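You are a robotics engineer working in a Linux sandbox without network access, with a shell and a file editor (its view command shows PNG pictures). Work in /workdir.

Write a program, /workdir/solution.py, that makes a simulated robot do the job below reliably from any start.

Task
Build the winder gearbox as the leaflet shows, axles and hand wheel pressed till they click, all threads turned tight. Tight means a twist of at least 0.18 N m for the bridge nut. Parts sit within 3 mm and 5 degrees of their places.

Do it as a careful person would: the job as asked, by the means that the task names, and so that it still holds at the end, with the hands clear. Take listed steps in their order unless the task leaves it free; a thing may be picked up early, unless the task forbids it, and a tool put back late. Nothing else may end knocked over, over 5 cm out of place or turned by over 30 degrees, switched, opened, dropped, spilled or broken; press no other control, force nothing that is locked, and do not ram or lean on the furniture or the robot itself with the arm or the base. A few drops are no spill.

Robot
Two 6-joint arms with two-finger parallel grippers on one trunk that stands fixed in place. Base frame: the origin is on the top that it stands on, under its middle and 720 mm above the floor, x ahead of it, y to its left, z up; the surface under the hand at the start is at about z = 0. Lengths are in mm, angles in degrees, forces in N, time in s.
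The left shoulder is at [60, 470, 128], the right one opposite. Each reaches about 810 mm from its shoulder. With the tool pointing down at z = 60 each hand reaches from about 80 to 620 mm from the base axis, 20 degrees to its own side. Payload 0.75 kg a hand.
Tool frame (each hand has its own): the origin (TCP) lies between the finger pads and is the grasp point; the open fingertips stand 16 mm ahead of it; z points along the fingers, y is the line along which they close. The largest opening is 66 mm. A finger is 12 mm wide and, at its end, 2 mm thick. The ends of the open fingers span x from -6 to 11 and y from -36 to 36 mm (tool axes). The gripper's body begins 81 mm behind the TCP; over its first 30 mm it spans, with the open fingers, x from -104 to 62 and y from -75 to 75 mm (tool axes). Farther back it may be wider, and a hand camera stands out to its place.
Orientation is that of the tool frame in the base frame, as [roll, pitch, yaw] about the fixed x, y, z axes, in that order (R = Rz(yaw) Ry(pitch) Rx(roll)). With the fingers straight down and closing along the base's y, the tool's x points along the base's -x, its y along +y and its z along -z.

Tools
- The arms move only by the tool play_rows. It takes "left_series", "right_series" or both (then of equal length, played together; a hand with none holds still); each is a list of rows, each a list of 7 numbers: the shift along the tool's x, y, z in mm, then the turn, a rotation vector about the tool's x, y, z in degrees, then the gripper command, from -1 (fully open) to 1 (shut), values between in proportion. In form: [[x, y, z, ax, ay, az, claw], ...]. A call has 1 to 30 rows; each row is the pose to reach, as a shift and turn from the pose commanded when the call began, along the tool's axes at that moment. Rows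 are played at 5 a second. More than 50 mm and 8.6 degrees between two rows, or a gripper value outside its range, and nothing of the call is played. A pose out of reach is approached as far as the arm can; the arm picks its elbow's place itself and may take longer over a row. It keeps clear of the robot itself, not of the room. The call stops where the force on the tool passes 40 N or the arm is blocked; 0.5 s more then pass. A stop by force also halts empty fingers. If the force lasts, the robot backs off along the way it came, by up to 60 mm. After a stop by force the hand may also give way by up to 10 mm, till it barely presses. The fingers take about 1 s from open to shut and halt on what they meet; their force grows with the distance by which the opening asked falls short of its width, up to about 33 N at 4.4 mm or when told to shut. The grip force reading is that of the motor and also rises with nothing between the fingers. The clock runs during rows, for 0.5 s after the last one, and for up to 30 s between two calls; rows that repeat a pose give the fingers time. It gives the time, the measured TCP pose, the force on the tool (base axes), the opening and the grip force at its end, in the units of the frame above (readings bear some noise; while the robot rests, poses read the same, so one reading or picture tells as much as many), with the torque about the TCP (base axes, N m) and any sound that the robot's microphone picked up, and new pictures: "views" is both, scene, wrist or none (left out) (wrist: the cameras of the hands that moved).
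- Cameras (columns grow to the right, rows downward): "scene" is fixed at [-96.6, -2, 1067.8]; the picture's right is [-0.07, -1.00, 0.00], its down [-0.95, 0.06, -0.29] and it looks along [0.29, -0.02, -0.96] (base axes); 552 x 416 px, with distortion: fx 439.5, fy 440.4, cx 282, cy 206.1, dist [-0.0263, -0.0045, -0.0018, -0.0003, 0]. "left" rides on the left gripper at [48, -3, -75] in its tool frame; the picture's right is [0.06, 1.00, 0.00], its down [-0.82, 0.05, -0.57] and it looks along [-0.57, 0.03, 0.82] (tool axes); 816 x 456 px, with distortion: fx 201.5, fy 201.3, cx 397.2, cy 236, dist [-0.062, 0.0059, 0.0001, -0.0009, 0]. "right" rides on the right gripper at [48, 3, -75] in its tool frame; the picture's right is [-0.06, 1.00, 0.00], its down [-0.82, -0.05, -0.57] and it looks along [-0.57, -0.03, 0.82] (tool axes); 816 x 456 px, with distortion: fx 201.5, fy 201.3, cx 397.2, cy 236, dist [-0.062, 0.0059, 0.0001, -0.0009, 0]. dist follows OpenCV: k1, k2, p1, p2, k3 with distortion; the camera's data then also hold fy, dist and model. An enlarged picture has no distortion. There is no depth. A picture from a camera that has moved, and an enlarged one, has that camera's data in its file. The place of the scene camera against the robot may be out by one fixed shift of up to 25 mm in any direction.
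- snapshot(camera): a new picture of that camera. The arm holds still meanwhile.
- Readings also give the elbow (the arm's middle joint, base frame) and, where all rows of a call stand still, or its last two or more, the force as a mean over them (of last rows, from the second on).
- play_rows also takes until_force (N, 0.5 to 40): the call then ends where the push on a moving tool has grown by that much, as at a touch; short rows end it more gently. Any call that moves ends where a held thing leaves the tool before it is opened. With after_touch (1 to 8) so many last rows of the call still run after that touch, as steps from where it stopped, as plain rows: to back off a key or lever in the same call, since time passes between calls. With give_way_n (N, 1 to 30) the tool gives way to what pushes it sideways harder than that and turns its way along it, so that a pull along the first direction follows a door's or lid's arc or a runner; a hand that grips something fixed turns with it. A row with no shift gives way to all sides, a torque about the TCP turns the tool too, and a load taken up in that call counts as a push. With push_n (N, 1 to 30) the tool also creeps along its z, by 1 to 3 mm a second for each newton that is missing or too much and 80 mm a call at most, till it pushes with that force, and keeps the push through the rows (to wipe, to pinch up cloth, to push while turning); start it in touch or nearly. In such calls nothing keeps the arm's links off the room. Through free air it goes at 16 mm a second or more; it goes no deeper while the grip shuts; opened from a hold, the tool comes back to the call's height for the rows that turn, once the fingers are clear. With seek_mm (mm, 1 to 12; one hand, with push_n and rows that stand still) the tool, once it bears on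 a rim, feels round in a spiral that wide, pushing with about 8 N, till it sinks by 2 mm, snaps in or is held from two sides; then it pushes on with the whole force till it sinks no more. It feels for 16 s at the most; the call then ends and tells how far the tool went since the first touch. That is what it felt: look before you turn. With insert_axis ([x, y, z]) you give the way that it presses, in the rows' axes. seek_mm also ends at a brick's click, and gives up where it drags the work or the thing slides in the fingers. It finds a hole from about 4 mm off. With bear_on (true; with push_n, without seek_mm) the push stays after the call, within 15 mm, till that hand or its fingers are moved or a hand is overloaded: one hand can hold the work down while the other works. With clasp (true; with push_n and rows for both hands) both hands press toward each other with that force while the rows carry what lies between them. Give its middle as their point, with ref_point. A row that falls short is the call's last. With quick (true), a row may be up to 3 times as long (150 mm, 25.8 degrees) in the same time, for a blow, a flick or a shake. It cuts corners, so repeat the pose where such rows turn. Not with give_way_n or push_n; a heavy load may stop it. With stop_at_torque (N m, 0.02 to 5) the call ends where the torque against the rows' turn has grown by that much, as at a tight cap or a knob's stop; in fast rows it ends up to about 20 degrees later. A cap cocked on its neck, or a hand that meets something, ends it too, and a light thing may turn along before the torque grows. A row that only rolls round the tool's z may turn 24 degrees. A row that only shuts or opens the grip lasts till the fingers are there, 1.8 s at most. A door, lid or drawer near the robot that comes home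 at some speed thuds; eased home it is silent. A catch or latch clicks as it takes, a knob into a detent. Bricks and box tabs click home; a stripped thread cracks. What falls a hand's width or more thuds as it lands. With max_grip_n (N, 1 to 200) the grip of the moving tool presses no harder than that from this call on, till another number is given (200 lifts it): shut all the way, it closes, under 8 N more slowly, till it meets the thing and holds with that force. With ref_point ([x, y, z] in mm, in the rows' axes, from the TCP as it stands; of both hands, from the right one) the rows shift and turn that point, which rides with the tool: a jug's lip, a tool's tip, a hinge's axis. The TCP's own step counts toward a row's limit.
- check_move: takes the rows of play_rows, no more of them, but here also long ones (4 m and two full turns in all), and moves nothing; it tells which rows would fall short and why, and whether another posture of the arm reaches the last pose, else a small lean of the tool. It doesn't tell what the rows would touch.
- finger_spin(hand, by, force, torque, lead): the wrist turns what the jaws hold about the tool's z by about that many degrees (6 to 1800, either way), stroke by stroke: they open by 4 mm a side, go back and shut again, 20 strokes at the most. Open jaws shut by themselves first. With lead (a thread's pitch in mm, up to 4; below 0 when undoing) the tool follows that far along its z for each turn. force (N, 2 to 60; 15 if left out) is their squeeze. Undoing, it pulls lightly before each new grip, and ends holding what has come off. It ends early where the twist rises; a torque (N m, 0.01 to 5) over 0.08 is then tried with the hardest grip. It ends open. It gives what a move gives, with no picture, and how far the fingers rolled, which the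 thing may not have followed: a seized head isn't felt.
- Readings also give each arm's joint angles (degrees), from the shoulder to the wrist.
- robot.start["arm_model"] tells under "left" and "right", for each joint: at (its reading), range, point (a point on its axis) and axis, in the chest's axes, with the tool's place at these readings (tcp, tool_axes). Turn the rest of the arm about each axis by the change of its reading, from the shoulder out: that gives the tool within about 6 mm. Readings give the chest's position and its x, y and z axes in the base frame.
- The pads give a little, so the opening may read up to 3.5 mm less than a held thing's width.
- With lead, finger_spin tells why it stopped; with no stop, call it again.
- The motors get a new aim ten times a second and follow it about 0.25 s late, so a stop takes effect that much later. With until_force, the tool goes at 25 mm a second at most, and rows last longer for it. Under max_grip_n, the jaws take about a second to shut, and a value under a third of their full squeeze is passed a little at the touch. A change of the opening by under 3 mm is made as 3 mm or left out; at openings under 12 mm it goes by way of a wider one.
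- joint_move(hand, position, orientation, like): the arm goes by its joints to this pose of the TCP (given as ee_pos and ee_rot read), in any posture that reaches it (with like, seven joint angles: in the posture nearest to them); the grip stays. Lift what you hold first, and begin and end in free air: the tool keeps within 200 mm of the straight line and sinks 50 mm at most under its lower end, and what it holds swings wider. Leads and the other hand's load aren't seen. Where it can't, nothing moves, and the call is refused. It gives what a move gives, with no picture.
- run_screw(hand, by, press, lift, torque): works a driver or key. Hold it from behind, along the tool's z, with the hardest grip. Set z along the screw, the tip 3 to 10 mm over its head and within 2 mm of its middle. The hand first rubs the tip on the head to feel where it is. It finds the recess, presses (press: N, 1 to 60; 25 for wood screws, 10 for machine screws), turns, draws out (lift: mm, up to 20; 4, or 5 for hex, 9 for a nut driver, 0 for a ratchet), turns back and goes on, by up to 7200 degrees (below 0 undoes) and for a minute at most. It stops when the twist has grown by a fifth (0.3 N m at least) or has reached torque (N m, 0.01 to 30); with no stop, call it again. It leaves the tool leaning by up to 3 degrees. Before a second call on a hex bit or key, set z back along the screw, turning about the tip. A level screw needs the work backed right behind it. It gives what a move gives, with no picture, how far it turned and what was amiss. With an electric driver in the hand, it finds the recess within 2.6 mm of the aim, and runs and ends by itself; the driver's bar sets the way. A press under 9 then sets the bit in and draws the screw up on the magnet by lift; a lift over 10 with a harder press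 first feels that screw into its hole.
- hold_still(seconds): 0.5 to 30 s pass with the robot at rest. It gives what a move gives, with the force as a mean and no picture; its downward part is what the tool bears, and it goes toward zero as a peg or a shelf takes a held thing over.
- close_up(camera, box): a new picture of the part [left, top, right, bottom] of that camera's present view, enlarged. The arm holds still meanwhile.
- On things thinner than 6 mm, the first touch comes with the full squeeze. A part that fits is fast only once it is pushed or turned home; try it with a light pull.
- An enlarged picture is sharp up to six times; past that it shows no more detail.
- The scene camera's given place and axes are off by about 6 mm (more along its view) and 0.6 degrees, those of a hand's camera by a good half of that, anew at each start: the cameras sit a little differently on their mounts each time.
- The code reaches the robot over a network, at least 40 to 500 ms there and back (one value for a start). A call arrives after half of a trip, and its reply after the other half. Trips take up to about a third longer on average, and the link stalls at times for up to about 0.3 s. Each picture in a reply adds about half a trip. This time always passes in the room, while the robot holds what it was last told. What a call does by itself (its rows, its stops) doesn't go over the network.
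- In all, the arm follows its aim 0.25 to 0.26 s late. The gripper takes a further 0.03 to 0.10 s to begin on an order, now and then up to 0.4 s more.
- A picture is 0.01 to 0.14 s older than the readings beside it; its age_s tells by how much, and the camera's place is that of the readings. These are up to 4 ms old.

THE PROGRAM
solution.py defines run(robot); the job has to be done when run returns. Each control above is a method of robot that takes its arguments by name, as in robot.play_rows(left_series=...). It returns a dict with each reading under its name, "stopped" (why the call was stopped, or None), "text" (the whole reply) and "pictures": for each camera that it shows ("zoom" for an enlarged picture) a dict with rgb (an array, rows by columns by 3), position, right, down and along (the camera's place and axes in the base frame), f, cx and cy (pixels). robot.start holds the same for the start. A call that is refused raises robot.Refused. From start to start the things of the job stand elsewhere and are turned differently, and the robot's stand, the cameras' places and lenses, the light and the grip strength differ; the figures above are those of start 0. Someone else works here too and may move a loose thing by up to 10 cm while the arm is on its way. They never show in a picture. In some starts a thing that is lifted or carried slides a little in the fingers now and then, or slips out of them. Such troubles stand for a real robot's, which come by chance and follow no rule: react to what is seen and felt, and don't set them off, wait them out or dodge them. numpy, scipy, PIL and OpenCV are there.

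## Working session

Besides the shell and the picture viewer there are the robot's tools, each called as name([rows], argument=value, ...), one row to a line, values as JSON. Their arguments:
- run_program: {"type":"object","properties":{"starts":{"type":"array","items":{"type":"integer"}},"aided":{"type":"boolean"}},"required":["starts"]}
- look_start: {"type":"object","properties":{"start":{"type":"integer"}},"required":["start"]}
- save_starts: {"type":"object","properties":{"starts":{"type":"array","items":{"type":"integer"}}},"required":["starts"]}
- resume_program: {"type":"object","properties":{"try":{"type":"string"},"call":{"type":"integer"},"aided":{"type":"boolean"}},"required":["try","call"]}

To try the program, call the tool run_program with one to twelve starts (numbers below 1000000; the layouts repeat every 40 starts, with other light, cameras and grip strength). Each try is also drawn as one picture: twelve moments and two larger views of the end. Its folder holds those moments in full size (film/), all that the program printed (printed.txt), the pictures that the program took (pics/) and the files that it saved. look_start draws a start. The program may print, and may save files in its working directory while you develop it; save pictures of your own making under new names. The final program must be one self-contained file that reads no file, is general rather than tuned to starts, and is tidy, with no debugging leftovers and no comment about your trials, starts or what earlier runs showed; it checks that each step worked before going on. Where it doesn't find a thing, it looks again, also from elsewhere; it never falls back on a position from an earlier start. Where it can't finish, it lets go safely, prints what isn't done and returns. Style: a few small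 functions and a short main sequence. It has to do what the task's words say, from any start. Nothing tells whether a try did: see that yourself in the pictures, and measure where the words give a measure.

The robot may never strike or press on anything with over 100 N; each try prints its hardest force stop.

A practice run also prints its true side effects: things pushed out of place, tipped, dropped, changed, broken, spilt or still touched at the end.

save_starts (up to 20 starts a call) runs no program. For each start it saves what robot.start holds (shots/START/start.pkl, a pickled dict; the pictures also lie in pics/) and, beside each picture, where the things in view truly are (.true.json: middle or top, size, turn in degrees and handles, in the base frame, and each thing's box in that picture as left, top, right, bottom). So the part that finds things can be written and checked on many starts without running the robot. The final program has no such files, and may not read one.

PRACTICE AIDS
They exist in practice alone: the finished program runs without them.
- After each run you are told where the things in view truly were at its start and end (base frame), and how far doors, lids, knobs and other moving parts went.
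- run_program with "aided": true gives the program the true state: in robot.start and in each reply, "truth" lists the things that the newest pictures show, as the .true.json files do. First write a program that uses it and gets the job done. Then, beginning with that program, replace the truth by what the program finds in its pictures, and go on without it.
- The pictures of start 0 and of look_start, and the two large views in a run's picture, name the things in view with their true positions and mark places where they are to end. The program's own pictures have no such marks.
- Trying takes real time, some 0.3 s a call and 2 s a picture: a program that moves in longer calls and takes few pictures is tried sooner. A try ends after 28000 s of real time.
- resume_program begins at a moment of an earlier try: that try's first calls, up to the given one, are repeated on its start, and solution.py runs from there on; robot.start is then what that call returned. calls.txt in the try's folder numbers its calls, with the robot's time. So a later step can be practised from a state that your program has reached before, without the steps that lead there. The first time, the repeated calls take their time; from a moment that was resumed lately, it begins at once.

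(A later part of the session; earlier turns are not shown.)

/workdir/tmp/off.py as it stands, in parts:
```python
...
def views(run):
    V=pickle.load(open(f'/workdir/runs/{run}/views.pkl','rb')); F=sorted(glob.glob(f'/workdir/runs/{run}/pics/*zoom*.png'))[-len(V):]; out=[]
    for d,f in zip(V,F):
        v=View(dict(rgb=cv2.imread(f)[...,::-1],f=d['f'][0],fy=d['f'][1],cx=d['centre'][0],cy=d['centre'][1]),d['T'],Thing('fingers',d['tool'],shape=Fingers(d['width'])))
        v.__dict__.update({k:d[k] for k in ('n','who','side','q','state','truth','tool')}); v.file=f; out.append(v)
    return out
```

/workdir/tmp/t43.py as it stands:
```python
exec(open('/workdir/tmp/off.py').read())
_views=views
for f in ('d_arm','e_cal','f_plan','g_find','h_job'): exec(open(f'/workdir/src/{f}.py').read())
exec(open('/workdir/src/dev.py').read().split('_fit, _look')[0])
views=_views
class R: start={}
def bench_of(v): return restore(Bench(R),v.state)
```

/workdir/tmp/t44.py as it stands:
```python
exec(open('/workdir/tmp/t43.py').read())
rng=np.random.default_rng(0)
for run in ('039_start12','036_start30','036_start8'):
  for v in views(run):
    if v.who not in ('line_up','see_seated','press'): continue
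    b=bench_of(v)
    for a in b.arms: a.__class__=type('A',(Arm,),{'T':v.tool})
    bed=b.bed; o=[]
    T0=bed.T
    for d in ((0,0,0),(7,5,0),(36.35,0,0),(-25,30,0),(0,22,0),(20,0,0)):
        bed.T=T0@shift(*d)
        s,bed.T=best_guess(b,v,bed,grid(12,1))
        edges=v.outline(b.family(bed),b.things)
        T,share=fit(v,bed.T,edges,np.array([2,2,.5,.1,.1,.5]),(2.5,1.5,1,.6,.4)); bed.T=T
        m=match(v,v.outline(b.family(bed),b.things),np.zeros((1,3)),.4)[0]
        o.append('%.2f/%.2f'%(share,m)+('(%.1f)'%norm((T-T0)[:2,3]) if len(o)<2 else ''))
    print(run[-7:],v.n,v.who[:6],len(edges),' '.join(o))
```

```bash
cd /workdir; python3 - <<'EOF'
s=open('tmp/off.py').read()
s=s.replace("v.file=f; out.append(v)\n    return out","v.file=f; yield v")
open('tmp/off.py','w').write(s)
EOF
time python3 tmp/t44.py | awk 'NR<=50 || NR%2==0'
```

```text
start12 80 line_u 231 0.94/0.98(0.7) 0.95/0.98(0.7) 0.91/0.91 0.07/0.09 0.09/0.11 0.34/0.32
start12 97 see_se 411 0.84/0.85(1.5) 0.84/0.85(1.5) 0.33/0.31 0.07/0.13 0.10/0.20 0.22/0.29
start12 108 line_u 173 0.80/0.81(0.2) 0.79/0.81(0.2) 0.62/0.61 0.07/0.10 0.10/0.12 0.48/0.46
start12 134 see_se 401 0.72/0.76(5.0) 0.72/0.76(5.0) 0.43/0.51 0.08/0.14 0.11/0.28 0.43/0.51
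start12 145 line_u 273 0.82/0.77(0.3) 0.82/0.77(0.3) 0.42/0.39 0.09/0.10 0.18/0.13 0.31/0.29
start12 160 see_se 443 0.82/0.81(2.0) 0.81/0.81(2.1) 0.60/0.54 0.12/0.21 0.14/0.22 0.34/0.40
start12 171 line_u 327 0.90/0.87(0.3) 0.89/0.87(0.3) 0.33/0.31 0.09/0.17 0.12/0.21 0.33/0.34
start12 186 see_se 542 0.85/0.87(1.3) 0.85/0.87(1.3) 0.31/0.34 0.08/0.20 0.12/0.22 0.31/0.34
start12 197 line_u 396 0.76/0.69(0.3) 0.76/0.70(0.4) 0.33/0.35 0.08/0.10 0.15/0.18 0.26/0.21
start12 225 see_se 492 0.78/0.83(3.4) 0.82/0.83(3.4) 0.32/0.44 0.09/0.17 0.06/0.12 0.35/0.43
start12 236 line_u 522 0.77/0.68(0.4) 0.77/0.68(0.4) 0.59/0.51 0.16/0.14 0.11/0.15 0.36/0.32
start12 249 see_se 578 0.79/0.67(0.3) 0.77/0.67(0.3) 0.50/0.38 0.06/0.11 0.05/0.07 0.30/0.33
start12 260 line_u 583 0.75/0.72(0.1) 0.75/0.72(0.1) 0.53/0.44 0.05/0.08 0.04/0.05 0.30/0.30
start12 268 see_se 736 0.76/0.73(0.1) 0.75/0.73(0.1) 0.50/0.41 0.05/0.08 0.03/0.04 0.23/0.21
start12 271 press 642 0.60/0.71(0.7) 0.60/0.71(0.7) 0.40/0.39 0.04/0.05 0.06/0.05 0.24/0.32
start12 292 line_u 703 0.81/0.72(0.5) 0.82/0.72(0.5) 0.51/0.43 0.04/0.05 0.03/0.03 0.21/0.24
start12 300 see_se 983 0.71/0.70(0.1) 0.72/0.69(0.1) 0.41/0.32 0.04/0.02 0.10/0.04 0.18/0.16
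start12 302 press 865 0.74/0.66(0.0) 0.74/0.66(0.0) 0.46/0.39 0.04/0.03 0.05/0.04 0.16/0.16
start12 324 line_u 497 0.60/0.69(0.5) 0.60/0.69(0.5) 0.27/0.30 0.04/0.10 0.06/0.09 0.20/0.23
start12 336 see_se 822 0.46/0.70(0.4) 0.47/0.70(0.4) 0.16/0.16 0.05/0.05 0.07/0.07 0.19/0.19
start12 347 line_u 495 0.42/0.63(0.4) 0.42/0.63(0.4) 0.36/0.38 0.03/0.03 0.03/0.02 0.04/0.04
start12 374 line_u 356 0.47/0.67(0.6) 0.46/0.67(0.6) 0.38/0.36 0.02/0.02 0.04/0.06 0.06/0.06
start12 383 see_se 979 0.48/0.65(0.4) 0.48/0.65(0.4) 0.35/0.32 0.05/0.08 0.09/0.06 0.25/0.21
start12 386 press 719 0.74/0.77(0.5) 0.74/0.77(0.5) 0.30/0.22 0.06/0.07 0.12/0.09 0.21/0.13
start12 413 line_u 680 0.57/0.69(0.9) 0.56/0.69(0.9) 0.40/0.37 0.05/0.05 0.08/0.07 0.14/0.14
start12 428 see_se 1076 0.58/0.65(0.7) 0.58/0.65(0.7) 0.34/0.32 0.06/0.07 0.05/0.07 0.23/0.18
start12 439 line_u 739 0.64/0.69(0.6) 0.64/0.69(0.6) 0.34/0.29 0.05/0.09 0.08/0.07 0.23/0.19
start12 451 see_se 904 0.62/0.74(0.2) 0.63/0.74(0.2) 0.28/0.34 0.10/0.09 0.03/0.07 0.21/0.15
start12 453 press 385 0.79/0.76(0.3) 0.78/0.76(0.3) 0.76/0.70 0.08/0.06 0.05/0.06 0.29/0.17
start12 472 line_u 535 0.62/0.67(0.1) 0.62/0.67(0.2) 0.25/0.21 0.10/0.10 0.06/0.05 0.26/0.27
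start12 480 see_se 927 0.56/0.66(0.2) 0.57/0.66(0.2) 0.16/0.13 0.08/0.04 0.10/0.12 0.16/0.15
start12 483 press 475 0.73/0.76(0.7) 0.73/0.76(0.6) 0.45/0.46 0.07/0.07 0.10/0.12 0.20/0.15
start12 507 line_u 227 0.59/0.59(0.4) 0.37/0.42(2.0) 0.40/0.40 0.08/0.09 0.11/0.09 0.37/0.27
start12 516 see_se 510 0.62/0.75(0.3) 0.61/0.75(0.3) 0.26/0.37 0.06/0.09 0.14/0.15 0.23/0.21
start12 527 line_u 345 0.64/0.59(0.4) 0.68/0.59(0.5) 0.08/0.08 0.21/0.03 0.21/0.20 0.12/0.13
start12 541 see_se 676 0.59/0.73(0.1) 0.59/0.73(0.2) 0.07/0.04 0.12/0.15 0.12/0.13 0.09/0.07
start12 576 line_u 439 0.64/0.66(1.0) 0.65/0.65(1.0) 0.16/0.14 0.10/0.13 0.07/0.08 0.19/0.13
start12 585 see_se 667 0.48/0.67(0.7) 0.49/0.67(0.7) 0.11/0.08 0.08/0.05 0.14/0.11 0.11/0.09
start12 597 line_u 159 0.83/0.76(0.7) 0.83/0.76(0.7) 0.67/0.49 0.05/0.06 0.06/0.03 0.76/0.70
start12 602 line_u 152 0.85/0.76(0.1) 0.85/0.76(0.1) 0.72/0.59 0.07/0.08 0.24/0.15 0.82/0.72
start12 607 line_u 148 0.84/0.77(0.2) 0.84/0.78(0.2) 0.72/0.63 0.06/0.08 0.25/0.17 0.78/0.69
start12 611 line_u 149 0.87/0.77(0.5) 0.84/0.77(0.5) 0.75/0.62 0.07/0.09 0.23/0.18 0.79/0.76
start12 615 line_u 150 0.87/0.77(0.2) 0.85/0.77(0.4) 0.73/0.62 0.06/0.08 0.20/0.17 0.79/0.76
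start12 621 line_u 149 0.85/0.76(0.4) 0.86/0.76(0.4) 0.71/0.63 0.08/0.08 0.08/0.04 0.79/0.73
start12 626 line_u 146 0.83/0.79(0.2) 0.85/0.80(0.2) 0.71/0.59 0.15/0.10 0.20/0.16 0.77/0.73
start12 635 line_u 149 0.85/0.78(0.1) 0.84/0.78(0.2) 0.69/0.59 0.08/0.08 0.34/0.37 0.79/0.68
start12 664 press 96 0.54/0.72(3.8) 0.77/0.78(1.6) 0.11/0.15 0.07/0.01 0.06/-0.06 0.57/0.57
start12 681 press 81 0.99/0.96(1.6) 0.99/0.96(1.7) 0.84/0.81 0.06/0.08 0.13/0.15 0.84/0.81
start12 700 press 159 0.83/0.82(0.8) 0.08/0.10(16.2) 0.08/0.09 0.08/-0.03 0.07/0.10 0.58/0.56
start12 712 press 72 0.83/0.88(1.5) 0.78/0.89(1.8) 0.79/0.76 0.07/0.06 0.06/0.01 0.13/0.25
start30 101 see_se 528 0.64/0.83(0.5) 0.64/0.83(0.5) 0.25/0.31 0.15/0.06 0.13/0.08 0.22/0.31
start30 121 see_se 467 0.67/0.85(0.6) 0.68/0.85(0.6) 0.47/0.48 0.20/0.10 0.15/0.10 0.36/0.32
start30 151 see_se 430 0.76/0.82(2.0) 0.76/0.82(2.0) 0.55/0.52 0.24/0.26 0.25/0.28 0.35/0.39
start30 175 see_se 539 0.83/0.89(0.6) 0.83/0.89(0.5) 0.32/0.35 0.24/0.22 0.22/0.21 0.33/0.34
start30 200 see_se 522 0.80/0.81(0.5) 0.81/0.81(0.5) 0.44/0.44 0.24/0.17 0.23/0.19 0.28/0.36
_start8 99 see_se 442 0.84/0.87(0.9) 0.84/0.87(0.9) 0.30/0.36 0.08/0.11 0.07/0.14 0.24/0.25
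_start8 121 see_se 407 0.93/0.91(0.6) 0.93/0.90(0.6) 0.60/0.55 0.10/0.10 0.12/0.08 0.38/0.34
_start8 141 see_se 459 0.87/0.86(0.4) 0.87/0.86(0.4) 0.61/0.56 0.10/0.24 0.15/0.26 0.37/0.49
_start8 161 see_se 495 0.92/0.88(0.6) 0.92/0.88(0.6) 0.43/0.34 0.11/0.11 0.09/0.18 0.24/0.24
_start8 183 see_se 483 0.84/0.86(0.6) 0.84/0.86(0.6) 0.35/0.34 0.07/0.12 0.05/0.05 0.22/0.29
_start8 255 see_se 640 0.66/0.56(0.3) 0.65/0.56(0.3) 0.49/0.39 0.05/0.14 0.04/0.05 0.25/0.29
real	2m47.322s
user	2m46.175s
sys	0m2.776s
```

```bash
cd /workdir && wc -l src/*.py && cat src/a_math.py src/b_shapes.py src/c_vision.py
```

```text
  116 src/a_math.py
  160 src/b_shapes.py
  153 src/c_vision.py
  186 src/d_arm.py
   76 src/dev.py
   71 src/e_cal.py
  106 src/f_plan.py
  160 src/g_find.py
  324 src/h_job.py
    6 src/x_exp.py
 1358 total
from collections import namedtuple
from itertools import combinations, product

import cv2
import numpy as np
from numpy.linalg import inv, norm
from scipy.ndimage import gaussian_filter1d
from scipy.optimize import least_squares
from scipy.spatial.transform import Rotation

UP = np.array([0.0, 0.0, 1.0])

# ---------------------------------------------------------------- poses (mm, degrees)


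def pose(place=(0, 0, 0), turn=(0, 0, 0)):
    """A 4 x 4 pose from a place and a rotation vector."""
    T = np.eye(4)
    T[:3, :3] = cv2.Rodrigues(np.radians(np.array(turn, float)))[0]
    T[:3, 3] = place
    return T


def shift(x, y, z):
    return pose((x, y, z))


def spin(axis, angle):
    return pose(turn=np.eye(3)[axis] * angle)


def twist(x):
    return pose(x[:3], x[3:6])


def untwist(T):
    return np.r_[T[:3, 3], Rotation.from_matrix(T[:3, :3]).as_rotvec(degrees=True)]


def carry(T, points):
    return np.asarray(points, float) @ T[:3, :3].T + T[:3, 3]


def unit(v):
    return v / (norm(v, axis=-1, keepdims=True) + 1e-12)


def heading(v):
    return np.degrees(np.arctan2(v[1], v[0]))


def wrap(angle):
    return (angle + 180) % 360 - 180


def downward(place, yaw, lean=0):
    """Fingers down, the camera on the side `yaw`; `lean` tips the fingers away from it."""
    return pose(place, (0, 0, yaw)) @ spin(0, 180) @ spin(1, -lean)


# ---------------------------------------------------------------- arm geometry

SHOULDER = np.array([60.0, 470.0, 128.0])
UPPER_ARM, FOREARM, HAND = np.hypot(300, 60), 300.0, 199.7
CRANK = np.degrees(np.arctan2(60, 300))
STIFFNESS = np.array([0.75, 4.4, 4.0, 0.18, 0.65, 0.18])  # N m per degree
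FRICTION = np.array([0.35, 0.65, 0.6, 0.2, 0.2, 0.35])  # degrees that a joint trails its aim
MOUNT = {1: twist([47.6, -2.9, -74.1, -28.07, -26.45, 83.63]),
         -1: twist([48.0, 3.05, -74.7, -26.86, -28.53, 90.21])}


def links(q, side):
    """The frames after each joint: waist, shoulder, elbow, forearm roll, wrist pitch, tool roll."""
    frames = [pose(SHOULDER * [1, side, 1], (0, 0, q[0]))]
    for step in (spin(1, q[1]), pose((60, 0, 300), (0, q[2] - 90, 0)),
                 pose((FOREARM, 0, 0), (q[3], 0, 0)), spin(1, q[4]),
                 spin(1, 90) @ pose((0, 0, HAND), (0, 0, q[5]))):
        frames.append(frames[-1] @ step)
    return frames


def tool_at(q, side):
    return links(q, side)[-1]


def wrist_of(T, side):
    return T[:3, 3] - HAND * T[:3, 2] - SHOULDER * [1, side, 1]


def joints_for(T, side):
    wrist = wrist_of(T, side)
    span = norm(wrist)

    def corner(a, b, c):
        return np.degrees(np.arccos(np.clip((a * a + b * b - c * c) / (2 * a * b), -1, 1)))

    waist = heading(wrist)
    shoulder = heading((wrist[2], norm(wrist[:2]))) - corner(UPPER_ARM, span, FOREARM) - CRANK
    elbow = 180 - corner(UPPER_ARM, FOREARM, span) + CRANK
    rest = inv(spin(2, waist) @ spin(1, shoulder + elbow - 90)) @ T @ spin(1, -90)
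    return np.r_[waist, shoulder, elbow, Rotation.from_matrix(rest[:3, :3]).as_euler("XYX", degrees=True)]


def sag(q):
    """How far each motor's aim must lead its joint to bear the arm's weight."""
    waist, *_, tool = links(q, 1)
    out, across = tool[:3, 2] @ waist[:3, :2]
    upper, fore = np.sin(np.radians(q[1] + CRANK)), np.sin(np.radians(q[1] + q[2]))
    return np.array([0, -0.45 * upper - 0.9 * fore - 0.3 * out, -0.63 * fore - 0.2 * out,
                     0.6 * across, -0.25 * out, 0])


def levers(q, side, point):
    """Which way and how far this point moves for a degree of each joint."""
    return np.radians([np.cross(frame[:3, axis], point - frame[:3, 3])
                       for frame, axis in zip(links(q, side), (2, 1, 1, 0, 1, 2))])


# ---------------------------------------------------------------- shapes

Tier = namedtuple("Tier", "foot top radius bevel teeth", defaults=(0, None))


def strokes(corners, spacing=1.0):
    """Points along a chain of corners, each with its direction, as rows of six."""
    corners = np.asarray(corners, float)
    rows = []
    for a, b in zip(corners, corners[1:]):
        count = max(1, round(norm(b - a) / spacing))
        rows += [np.r_[a + (b - a) * (i + 0.5) / count, unit(b - a)] for i in range(count)]
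    return np.array(rows)


def circle(radius, z, x=0.0):
    a = np.linspace(0, 2 * np.pi, int(20 + 3 * radius), endpoint=False)
    return np.c_[x + radius * np.cos(a), radius * np.sin(a), z + 0 * a, -np.sin(a), np.cos(a), 0 * a]


def toothed(count, flank, z):
    """The rim of a toothed face; `flank` runs from a tooth's middle to the gap, as (pitches, radius)."""
    tooth = [(-s, r) for s, r in flank[:0:-1]] + list(flank)
    rims = [[(r * np.cos(2 * np.pi * (i + s) / count), r * np.sin(2 * np.pi * (i + s) / count), z)
             for s, r in tooth] for i in range(count)]
    return np.vstack([strokes(rim, 2) for rim in rims])


class Turned:
    """A round part standing on its foot: tiers about a bore with a bevelled mouth."""

    def __init__(self, *tiers, bore=0.0, mouth=0.0):
        self.tiers, self.bore = tiers, bore + mouth
        self.height, self.radius = tiers[-1].top, max(tier.radius for tier in tiers)
        self.half = np.array([self.radius, self.radius, self.height / 2])
        self.face = max(tiers, key=lambda tier: tier.radius).top
        self.patch = circle((bore + tiers[-1].radius) / 2, self.height)[:, :3]
        teeth = [tier.teeth[0] for tier in tiers if tier.teeth]
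        self.turns = np.arange(0, 360 / min(teeth), 90 / max(teeth)) if teeth else [0]
        rims = [circle(self.bore, self.height)] if bore else []
        rims += [circle(bore, self.height - mouth)] if mouth else []
        for foot, top, radius, bevel, teeth in tiers:
            if teeth:
                rims.append(toothed(*teeth, top))
            else:
                rims += [circle(radius, foot), circle(radius - bevel, top)]
                rims += [circle(radius, top - bevel)] if bevel else []
        self.rims = np.vstack(rims)

    def edges(self, eye):
        found = [self.rims]
        for tier in self.tiers:
            for side in (1, -1) if not tier.teeth else ():
                a = np.arctan2(eye[1], eye[0]) + side * np.arccos(min(1, tier.radius / norm(eye[:2])))
                x, y = tier.radius * np.cos(a), tier.radius * np.sin(a)
                found.append(strokes([(x, y, tier.foot), (x, y, tier.top - tier.bevel)], 1.5))
        return np.vstack(found)

    def gap(self, p):
        r, z = np.hypot(p[..., 0], p[..., 1]), p[..., 2]
        outside = [np.maximum(r - tier.radius, np.maximum(tier.foot - z, z - tier.top)) for tier in self.tiers]
        return np.maximum(np.min(outside, axis=0), self.bore - r if self.bore else -r - 9)


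class Plate:
    """A slab with rounded corners and circles, as (x, radius), on its top."""

    def __init__(self, length, width, foot, height, corner, circles=()):
        self.half = np.array([length, width, height]) / 2
        self.height = self.face = height
        self.patch, self.turns = circle(10, height)[:, :3], np.arange(-2.1, 2.2, 0.7)
        x, y = self.half[:2]
        sides = [strokes(ends, 3) for z in (foot, height) for s in (1, -1)
                 for ends in ([(corner - x, s * y, z), (x - corner, s * y, z)],
                              [(s * x, corner - y, z), (s * x, y - corner, z)])]
        self.rims = np.vstack(sides + [circle(radius, height, at) for at, radius in circles])

    def edges(self, eye):
        return self.rims

    def gap(self, p):
        return (abs(p - UP * self.half) - self.half).max(-1)


class Fingers:
    """Both fingers in the tool frame, at some opening."""

    def __init__(self, width):
        self.width = width

    def edges(self, eye):
        return np.vstack([strokes((chain + [0, self.width / 2, 0]) * [1, s, 1])
                          for s in (1, -1) for chain in FINGER_EDGES])

    def gap(self, p):
        x, y, back = p[..., 0], abs(p[..., 1]) - self.width / 2, TIP[2] - p[..., 2]
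        return np.max([-back, back - 100, 0.105 * back - y, y - np.interp(back, (0, 56, 96), (2, 26, 30)),
                       np.interp(back, (0, 70), (TIP[0] - 5, -29)) - x,
                       x - np.interp(back, (0, 54, 70), (TIP[0] + 5, 20, 30))], axis=0)


TIP = np.array([3.1, 0.0, 16.7])
FINGER_EDGES = TIP + [[(5, 2, 0), (10.5, 14.3, -28)], [(5, 0, 0), (-5, 0, 0)], [(-5, 0, 0), (-11.7, 1.85, -20)]]

PITCH, STUD_X, BED_TOP, AXLE_FOOT, REST_TOP = 36.35, 115.0, 16.0, 6.0, 12.0
WHEEL_TEETH = 24, [(0, 25.7), (0.075, 25.7), (0.225, 24), (0.3, 21.5), (0.5, 21.5)]
PINION_TEETH = 12, [(0, 13.7), (0.06, 13.7), (0.225, 12), (0.26, 9.5), (0.5, 9.5)]
LOBES = 12, [(0, 13), (0.3, 11.9), (0.5, 11.7)]


def tube(height):
    return Turned(Tier(0, height, 6.5, 0.4), bore=3.15, mouth=0.6)


SHAPES = {
    "bed": Plate(260, 76.1, 2.6, BED_TOP, 8, [(i * PITCH, 3) for i in range(-2, 3)]
                 + [(i * PITCH, radius) for i in (-2, 2) for radius in (14.15, 16.95)]),
    "bridge": Plate(256, 30, 0, 6, 10, [(x, 3.45) for x in (-STUD_X, -PITCH, 0, PITCH, 2 * PITCH, STUD_X)] + [(-2 * PITCH, 7.45)]),
    "rack": Plate(190, 40, 0, 24, 4), "rest": Plate(170, 46, 0, 12, 2),
    "stud": Turned(Tier(0, 62, 3, 1.2)),
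    "axle": Turned(Tier(0, 64, 3, 1.2)),
    "short spacer": tube(9), "medium spacer": tube(18), "long spacer": tube(27), "pillar": tube(48),
    "input gear": Turned(Tier(0, 8, 13.7, 0, PINION_TEETH), Tier(8, 59, 7, 0.4), Tier(59, 67, 5, 0.4),
                         bore=3.15, mouth=0.5),
    "double gear": Turned(Tier(0, 8, 25.7, 0, WHEEL_TEETH), Tier(8, 17, 13.7, 0, PINION_TEETH), bore=3.15),
    "output gear": Turned(Tier(0, 8, 25.7, 0, WHEEL_TEETH), Tier(8, 20, 15.3), bore=3.15),
    "nut": Turned(Tier(0, 4, 6.5), Tier(4, 15, 13, 0, LOBES), bore=3.15),
    "hand wheel": Turned(Tier(0, 15, 21, 2)),
}


class Thing:
    """A shape at a pose; with a `base`, the pose is reckoned from that thing and rides with it."""

    def __init__(self, name, at, base=None, shape=None):
        self.name, self.at, self.base, self.shape = name, at, base, shape or SHAPES[name]
        self.step = None

    @property
    def T(self):
        return self.at if self.base is None else self.base.T @ self.at

    @T.setter
    def T(self, T):
        self.at = T if self.base is None else inv(self.base.T) @ T

    def gap(self, points):
        """Roughly how far these points lie outside of it."""
        return self.shape.gap(carry(inv(self.T), points))

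    @property
    def place(self):
        return self.T[:3, 3]

    def cage(self, margin):
        """The corners of a box round it."""
        x, y = self.shape.half[:2] + margin
        return carry(self.T, [(i * x, j * y, z) for i in (1, -1) for j in (1, -1) for z in (0, self.shape.height)])


# ---------------------------------------------------------------- pictures


class View:
    """A picture taken from the pose T, with the fingers that stand in it."""

    def __init__(self, picture, T, fingers):
        self.rgb = picture["rgb"].astype(np.float32) + 8
        self.f = np.array([picture["f"], picture.get("fy", picture["f"])])
        self.centre = np.array([picture["cx"], picture["cy"]])
        self.T, self.fingers, self.slopes = T, fingers, {}
        self.size, self.white = np.array(self.rgb.shape[1::-1]), np.percentile(self.rgb[::4, ::4], 90, axis=(0, 1))

    def pixels(self, points, camera=None):
        p = carry(inv(self.T if camera is None else camera), points)
        return np.clip(p[..., :2] / np.maximum(p[..., 2:], 1e-3), -9, 9) * self.f + self.centre

    def sample(self, uv, image=None):
        """Colours at an array of pixels, NaN outside the picture."""
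        uv = uv.astype(np.float32)
        return cv2.remap(self.rgb if image is None else image, uv[..., 0], uv[..., 1], cv2.INTER_LINEAR,
                         borderMode=cv2.BORDER_CONSTANT, borderValue=(np.nan,) * 4)

    def plan(self, z):
        """A map of what lies at the height z round the picture's middle: its cells and their log colours."""
        ray = self.T[:3, :3] @ np.r_[(self.size / 2 - self.centre) / self.f, 1]
        cells = self.T[:3, 3] + ray * (z - self.T[2, 3]) / ray[2] + square(270)
        return cells, np.log(self.sample(self.pixels(cells)))

    def hides(self, points, screens):
        """Which points lie outside the picture, or behind the fingers or one of `screens`."""
        rays = points[:, None] + unit(self.T[:3, 3] - points)[:, None] * SIGHT_STEPS[:, None]
        hidden = (abs(self.pixels(points) / self.size - 0.5) > 0.495).any(1)
        for thing in screens:
            hidden |= (thing.gap(rays) < -0.05).any(1)
        return hidden | (self.fingers.gap(rays) < 0.3).any(1)

    def outline(self, things, screens=()):
        """The edges of these things that should show."""
        found = [moved(thing.T, thing.shape.edges(carry(inv(thing.T), self.T[:3, 3]))) for thing in things]
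        edges = np.vstack(found)
        return edges[~self.hides(edges[:, :3], {*things, *screens})]

    def across(self, edges):
        """Each edge point's pixel, the way across the edge there, and the pixels per mm."""
        uv = self.pixels(edges[:, :3])
        along = self.pixels(edges[:, :3] + 0.1 * edges[:, 3:]) - uv
        depth = carry(inv(self.T), edges[:, :3])[:, 2:]
        return uv, unit(along[:, ::-1] * [1, -1]), self.f[0] / np.maximum(depth, 10)


SIGHT_STEPS = np.r_[0.5, 1, 2, 3, np.arange(4, 60, 2), np.arange(60, 260, 5)]


def moved(T, edges):
    return np.c_[carry(T, edges[:, :3]), edges[:, 3:] @ T[:3, :3].T]


def trace(view, edges, reach):
    """Finds each edge within `reach` mm: its pixel, and the way across it, scaled to mm and by trust."""
    uv, normal, scale = view.across(edges)
    offsets = np.arange(-reach - 1, reach + 1, 0.1)
    line = uv[:, None] + (normal * scale)[:, None] * offsets[:, None]
    aside = (normal[:, ::-1] * [1, -1] * scale)[:, None]
    colours = np.mean([view.sample(line + aside * s) for s in (-0.25, 0, 0.25)], axis=0)
    sigma = max(1.2, 10 / np.median(scale))
    slope = np.nan_to_num(norm(gaussian_filter1d(colours, sigma, axis=1, order=1), axis=2))
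    contrast = np.nan_to_num(2.5 * sigma * slope / gaussian_filter1d(colours.mean(2), sigma, axis=1))
    peak = (slope >= np.roll(slope, 1, 1)) & (slope > np.roll(slope, -1, 1)) & (abs(offsets) < reach)
    merit = peak * np.minimum(contrast, 0.3) * np.exp(-(offsets / reach) ** 2)
    rows, best = np.arange(len(uv)), np.clip(merit.argmax(1), 1, len(offsets) - 2)
    a, b, c = (slope[rows, best + i] for i in (-1, 0, 1))
    offset = offsets[best] + 0.1 * np.clip((a - c) / (2 * (a - 2 * b + c) - 1e-9), -1, 1)
    trust = (merit[rows, best] > 0) * np.clip(contrast[rows, best] / 0.15 - 0.3, 0, 1)
    return uv + normal * scale * offset[:, None], normal / scale * trust[:, None]


def fit(view, T, edges, doubt, reaches=(1.5, 1.0, 0.6, 0.4)):
    """Refines the pose T of what has these edges; `doubt` is how far each freedom may be off.

    Returns the pose and the share of the edges that were met."""
    if len(edges) < 12:
        return T, 0.0
    edges, x = moved(inv(T), edges), np.zeros(6)
    for reach in reaches:
        uv, normal = trace(view, moved(T @ twist(x), edges), reach)

        def misfit(x):
            off = view.pixels(carry(T @ twist(x), edges[:, :3])) - uv
            return np.r_[(off * normal).sum(1), 0.05 * len(edges) ** 0.5 * x / doubt]

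        x = least_squares(misfit, x, loss=lambda z: lenient(z, len(edges)), f_scale=reach / 3, max_nfev=20).x
    trust = norm(normal * view.across(moved(T @ twist(x), edges))[2], axis=1)
    return T @ twist(x), np.mean(trust * (abs(misfit(x)[:-6]) < 0.25 * trust))


def lenient(z, count):
    """A loss that forgives outliers among the first `count` residuals only."""
    loss = np.array([z, np.ones_like(z), np.zeros_like(z)])
    t = 1 + z[:count]
    loss[:, :count] = np.log(t), 1 / t, -1 / t ** 2
    return loss


def match(view, edges, moves, blur):
    """How well the picture bears out these edges, shifted by each of `moves`: up to 1."""
    if len(edges) < 12:
        return np.zeros(len(moves))
    _, normal, scale = view.across(edges)
    sigma = max(0.8, round(blur * np.median(scale), 1))
    if sigma not in view.slopes:
        smooth = cv2.GaussianBlur(np.log(view.rgb), (0, 0), sigma)
        view.slopes[sigma] = [cv2.Sobel(smooth, -1, i, 1 - i) * sigma * 0.3 for i in (1, 0)]
    uv = view.pixels(edges[:, :3] + moves[:, None])
    gx, gy = (np.nan_to_num(view.sample(uv, slope)) for slope in view.slopes[sigma])
    across, whole = ((gx * normal[:, :1] + gy * normal[:, 1:]) ** 2).sum(2), (gx ** 2 + gy ** 2).sum(2)
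    return ((2 * across - whole) / (whole + 0.08 ** 2)).mean(1)


def grid(reach, step):
    x, y = np.meshgrid(*[np.arange(-reach, reach + step / 2, step)] * 2)
    return np.c_[x.ravel(), y.ravel(), 0 * x.ravel()]


def square(reach):
    """The cells of a map."""
    count = int(reach / 1.5)
    return grid(count * 1.5, 1.5).reshape(2 * count + 1, -1, 3)


def resemblance(field, pattern):
    """How like the pattern a map is round each cell, up to 1."""
    def mean(image, kernel):
        return cv2.filter2D(image.astype(np.float32), -1, kernel / kernel.sum())

    known, filled = ~np.isnan(field), np.nan_to_num(field)
    shares, means, squares = ([mean(image, np.maximum(sign * pattern, 0)) for sign in (1, -1)]
                              for image in (known, filled, filled ** 2))
    seen = np.minimum(*shares) > 0.8
    means, squares = (np.array(sums) / np.maximum(shares, 0.5) for sums in (means, squares))
    return seen * (means[0] - means[1]) / 2 / np.sqrt(abs(squares.mean(0) - means.mean(0) ** 2) + 0.05 ** 2)


def peaks(cells, scores, count):
    """The highest summits of a map, as (score, place)."""
    summits = np.where(scores >= cv2.dilate(scores, np.ones((11, 11))), scores, -1).ravel()
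    return [(summits[i], cells.reshape(-1, 3)[i]) for i in np.argsort(-summits)[:count]]


def first(pair):
    return pair[0]
```

```bash
cd /workdir && cat src/d_arm.py src/e_cal.py
```

```text
# ---------------------------------------------------------------- one arm


class Trouble(Exception):
    """A step went wrong."""


class Arm:
    """Moves in true poses: `fault` holds the offsets of its joints and of its hand."""

    def __init__(self, robot, side, readings):
        self.robot, self.side, self.readings = robot, side, readings
        self.name = "left" if side > 0 else "right"
        self.fault, self.mount = np.zeros(12), MOUNT[side]
        self.astray, self.fingers_seen = True, False
        self.opening, self.command, self.lag, self.clicks = 66.0, None, np.zeros(3), 0

    def call(self, control, **arguments):
        reply = getattr(self.robot, control)(**arguments)
        self.readings.update(reply)
        heard = " ".join(line for line in reply["text"].split("\n") if line.startswith("heard"))
        self.clicks += heard.count("snap") - heard.count("pop")
        return reply

    def reading(self, key):
        return self.readings[f"{self.name}_{key}"]

    @property
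    def q(self):
        turn = Rotation.from_euler("xyz", self.reading("ee_rot"), degrees=True).as_rotvec(degrees=True)
        return joints_for(pose(self.reading("ee_pos"), turn), self.side)

    @property
    def T(self):
        return self.tool(self.q, self.fault)

    @property
    def width(self):
        return self.reading("gripper_width")

    def tool(self, q, fault):
        return tool_at(q + fault[:6], self.side) @ twist(fault[6:])

    def levers(self, point):
        return levers(self.q + self.fault[:6], self.side, point)

    def aim(self, T):
        q = joints_for(T @ inv(twist(self.fault[6:])), self.side) - self.fault[:6]
        return q + sag(q)

    def jump(self, q):
        """Goes to these joint aims by the robot's own planner, which also makes the command known."""
        T = tool_at(q, self.side)
        self.call("joint_move", hand=self.name, position=T[:3, 3].tolist(), like=self.reading("joint angles"),
                  orientation=Rotation.from_matrix(T[:3, :3]).as_euler("xyz", degrees=True).tolist())
        self.command, self.astray = q, False

    def play(self, keys, **options):
        """Plays joint aims, one a row, with more rows between those that lie too far apart."""
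        aims = []
        for a, b in zip([self.command, *keys], keys):
            step = untwist(inv(tool_at(a, self.side)) @ tool_at(b, self.side))
            rows = max(norm(step[:3]) / 45, norm(step[3:]) / 8) if any(a[:5] != b[:5]) else 0
            aims += list(np.linspace(a, b, int(rows) + 2)[1:])
        for first in range(0, len(aims), 30):
            origin, batch = inv(tool_at(self.command, self.side)), aims[first:first + 30]
            rows = [[*untwist(origin @ tool_at(q, self.side)).tolist(), 1 - self.opening / 33] for q in batch]
            reply = self.call("play_rows", **{self.name + "_series": rows}, views="none", **options)
            self.command = batch[-1]
            if reply["stopped"] or "out of reach" in reply["text"]:
                self.command, self.astray = self.q + (0 if reply["stopped"] else sag(self.q)), True
                raise Trouble(reply["stopped"] or f"the {self.name} arm does not reach")

    def travel(self, T, rest=2):
        """Goes through free air, swinging round the shoulder, the wrist the way its joints allow."""
        if self.astray:
            self.jump(self.q + sag(self.q))
        start, end, axis = self.command, self.aim(T), SHOULDER * [1, self.side, 0]
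        a, b = (tool_at(q, self.side)[:3, 3] - axis for q in (start, end))
        ends = np.array([(np.radians(heading(p)), norm(p[:2]), p[2]) for p in (a, b)])
        turn = abs(end - start)
        count = int(max(norm(np.diff(ends, axis=0) * (ends[:, 1].max(), 1, 1)) / 35, turn.max() / 5,
                        turn[[0, 3, 5]].sum() / 7)) + 1
        aims = []
        for share in np.arange(1, count + 1) / count:
            angle, radius, z = ends[0] + (ends[1] - ends[0]) * share
            step = tool_at(start + (end - start) * share, self.side)
            step[:3, 3] = axis + (min(radius * np.cos(angle), max(a[0], b[0], 220)), radius * np.sin(angle), z)
            aims.append(joints_for(step, self.side))
        self.play(aims + [end] * rest)

    def glide(self, T, step=10, rest=2, **options):
        """Goes in a straight line from where the tool is, leading each joint by its friction."""
        origin = self.T
        way = untwist(inv(origin) @ T)
        count = int(max(norm(way[:3]) / step, norm(way[3:]) / 5)) + 1
        aims = np.array([self.aim(origin @ twist(way * i / count)) for i in range(count + 1)])
        aims = list(aims[1:] + FRICTION * np.clip((aims[1:] - aims[0]) / 0.15, -1, 1))
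        self.play(aims + aims[-1:] * rest, **options)

    def lower(self, T, step=5, rest=1):
        """Glides down through free air and learns how far the fingertips trail."""
        self.glide(pose(-self.lag) @ T, step, rest)
        off = carry(self.T, TIP) - carry(T, TIP)
        self.lag = np.clip(self.lag + off * (0.5, 0.5, 0.7), (-2, -2, -5), (2, 2, 5))

    def dip(self, point, target, depth):
        """Aims a point of the tool at the target by the wrist alone, then sinks it past it by the shoulder alone.

        The joints stick and slip, so the fewer of them move, the truer is the way."""
        aims = self.q + sag(self.q)
        for _ in range(8):
            place = carry(self.T, point)
            ways = self.levers(place)[[1, 3, 4]]
            drop, *turns = np.linalg.solve(ways.T, target - place)
            off = np.abs(turns) * norm(ways[1:], axis=1)
            P('  centre', off * np.sign(turns))
            if norm(off) < 0.6:
                break
            aims = aims + np.r_[0, 0, 0, (turns + 0.1 * np.sign(turns)) * (off > 0.3), 0]
            self.play([aims] * 2)
        leads = np.r_[0, np.linspace(0.4, FRICTION[1] + drop + depth / norm(ways[0]), 7)]
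        self.play([self.q + sag(self.q) + (0, lead, 0, 0, 0, 0) for lead in leads])

    def rise(self, z, rest=0):
        """Lifts the fingertips straight up to this height."""
        self.glide(pose(UP * max(15, z - carry(self.T, TIP)[2])) @ self.T, 15, rest)

    def push(self, force, point):
        """Bears down on a point harder by this force, each joint led by just what it yields."""
        lead = np.degrees(self.levers(point)) @ UP * -force / 1000 / STIFFNESS
        self.play([self.command + lead * share for share in (0.5, 1, 1, 1)])

    def click(self, point, relief):
        """Bears down ever harder till it clicks, then takes that load off, and `relief` more, the way it came."""
        clicks, load = self.clicks, 0
        while self.clicks <= clicks and load < 48 and self.reading("ft_force")[2] < 33:
            self.push(4, point)
            load += 4
        P('click', self.clicks - clicks, load, self.reading('ft_force'), carry(self.T, TIP) - point)
        self.push(-load - relief, point)

    def roll(self, angle, step, **options):
        """Turns the last joint alone to this angle; returns whether no torque stopped it."""
        angles = np.linspace(self.command[5], angle, int(abs(angle - self.command[5]) / step) + 2)[1:]
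        try:
            self.play([np.r_[self.command[:5], a] for a in angles], **options)
        except Trouble as stop:
            if "torque" not in str(stop):
                raise
            return False
        return True

    def grip(self, opening, **options):
        rows = 2 + int(abs(self.width - opening) / 12)
        self.opening = opening
        self.play([self.command] * rows, **options)

    def look(self, points=None):
        """An enlarged picture that takes in these points, or all that lies below the hand."""
        T, size = self.T @ self.mount, np.array([816, 456])
        uv = np.array([(198, 5), (596, 223)])
        if points is not None:
            p = carry(inv(T), points)
            xy = np.clip(p[:, :2] / np.maximum(p[:, 2:], 1), -2, 2)
            uv = xy * (1 + BARREL * np.minimum((xy ** 2).sum(1, keepdims=True), 3)) * FOCAL + CENTRE
        half = size / 2 * np.clip(((np.ptp(uv, axis=0) + 10) / size).max(), 1 / 6, 0.8)
        middle = np.clip((uv.min(0) + uv.max(0)) / 2, half, size - half)
        box = [int(round(edge)) for edge in (*(middle - half), *(middle + half))]
        picture = self.call("close_up", camera=self.name, box=box)["pictures"]["zoom"]
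        return View(picture, T, Thing("fingers", self.T, shape=Fingers(self.width)))

    def find_fingers(self):
        """Learns how the camera sits on its mount from where it sees the fingers."""
        edges = moved(self.T, Fingers(self.width).edges(None))
        view = self.look(carry(self.T, TIP + [(x, y, 0) for x in (-25, 25) for y in (-60, 60)]))
        moves = np.array([move + UP * z for move in grid(9, 1) for z in np.arange(-15, 16, 1.5)]) @ self.T[:3, :3].T
        best = pose(moves[match(view, edges, moves, 0.7).argmax()])
        found, share = fit(view, best @ self.T @ pose(TIP), moved(best, edges), np.repeat([5, 0.2], 3), (1.5, 1, 0.7))
        if share > 0.6:
            self.mount, self.fingers_seen = pose(TIP) @ inv(found) @ self.T @ self.mount, True


FOCAL, CENTRE, BARREL = 201.5, (397.2, 236), -0.062


# ---------------------------------------------------------------- calibration

Sight = namedtuple("Sight", "arm q view points uv normal")


def adjust(arms, bed, sights):
    """Fits both arms' faults and the bed's place to what was seen of the bed."""
    doubt = np.tile([1.8] * 6 + [0.4] * 3 + [0.25] * 3, 2)

    def misfit(x):
        B, off = pose((*x[24:26], 0), (0, 0, x[26])), []
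        for s in sights:
            camera = s.arm.tool(s.q, x[:12] if s.arm is arms[0] else x[12:24]) @ s.arm.mount
            off.append(((s.view.pixels(carry(B, s.points), camera) - s.uv) * s.normal).sum(1))
        return np.r_[np.concatenate(off), 0.6 * x[:24] / doubt]

    count = sum(len(s.uv) for s in sights)
    x = np.r_[arms[0].fault, arms[1].fault, bed.T[:2, 3], heading(bed.T[:3, 0])]
    x = least_squares(misfit, x, loss=lambda z: lenient(z, count), f_scale=max(0.3, 40 / count), max_nfev=25).x
    arms[0].fault, arms[1].fault, bed.at = x[:12], x[12:24], pose((*x[24:26], 0), (0, 0, x[26]))
    for s in sights:
        s.view.fingers.at = s.arm.tool(s.q, s.arm.fault)
        s.view.T = s.view.fingers.at @ s.arm.mount


def find_rings(view):
    """The middles of the bed's teal and blue rings, or None."""
    r = norm(square(26), axis=2)
    ring = np.exp(-(r - 15.5) ** 2 / 4) - np.exp(-(r - 11) ** 2 / 4) - np.exp(-(r - 20) ** 2 / 4)
    cells, colours = view.plan(BED_TOP)
    pairs = combinations(peaks(cells, resemblance(colours @ (-1, 0.5, 0.5), ring), 6), 2)
    score, places = max((((a + b) / 2 - (norm(p - q) - 4 * PITCH) ** 2 / 1000, np.array([p, q]))
                         for (a, p), (b, q) in pairs), key=first)
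    P('rings', score)
    rims = np.log(view.sample(view.pixels(places[:, None] + circle(15.5, 0)[:, :3])))
    return places[np.argsort(np.median(rims @ (0, -1, 1), axis=1))] if score > 0.52 else None


def calibrate(bench):
    """Finds the bed, then looks at it from many postures to learn where the hands truly are."""
    bed, sights = bench.bed, []
    teal, blue = next((rings for rings in map(find_rings, bench.tour()) if rings is not None), (None, None))
    if teal is None:
        raise Trouble("the bed is not to be seen")
    bed.at = pose((teal + blue) / 2 * [1, 1, 0], (0, 0, heading(blue - teal)))
    rings = np.array([(-2 * PITCH, 0, BED_TOP), (2 * PITCH, 0, BED_TOP)])
    for arm in bench.arms:
        bench.make_way(arm)
        for back, height, roll, lean in ((70, 200, 0, 0), (40, 150, 70, 0), (40, 150, -70, 0), (160, 130, 0, 25),
                                         (0, 210, 140 * arm.side, 0)):
            away = (bed.place - SHOULDER * [1, arm.side, 0]) * [1, 1, 0]
            place = bed.place - unit(away) * max(back, norm(away) - 500) + UP * height
            place[0] = min(place[0], 330)
            arm.travel(downward(place, heading(away) + 180 + roll, lean), rest=4)
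            if not arm.fingers_seen:
                arm.find_fingers()
            view = arm.look(bed.cage(25))
            found = find_rings(view)
            if found is not None:
                scale = norm(found[0] - view.T[:3, 3]) / view.f[0]
                sights.append(Sight(arm, arm.q, view, rings.repeat(2, 0), view.pixels(found).repeat(2, 0),
                                    np.tile(np.eye(2), (2, 1)) * scale))
                adjust(bench.arms, bed, sights)
    for reach in (2.5, 1.5, 1.0, 0.7):
        for i, s in enumerate(sights):
            edges = s.view.outline([bed], bench.things)
            sights[i] = Sight(*s[:3], carry(inv(bed.T), edges[:, :3]), *trace(s.view, edges, reach))
        adjust(bench.arms, bed, sights)
    P('calibrated', len(sights), bench.arms[0].fault[:6], bench.arms[1].fault[:6], untwist(bed.T))
```

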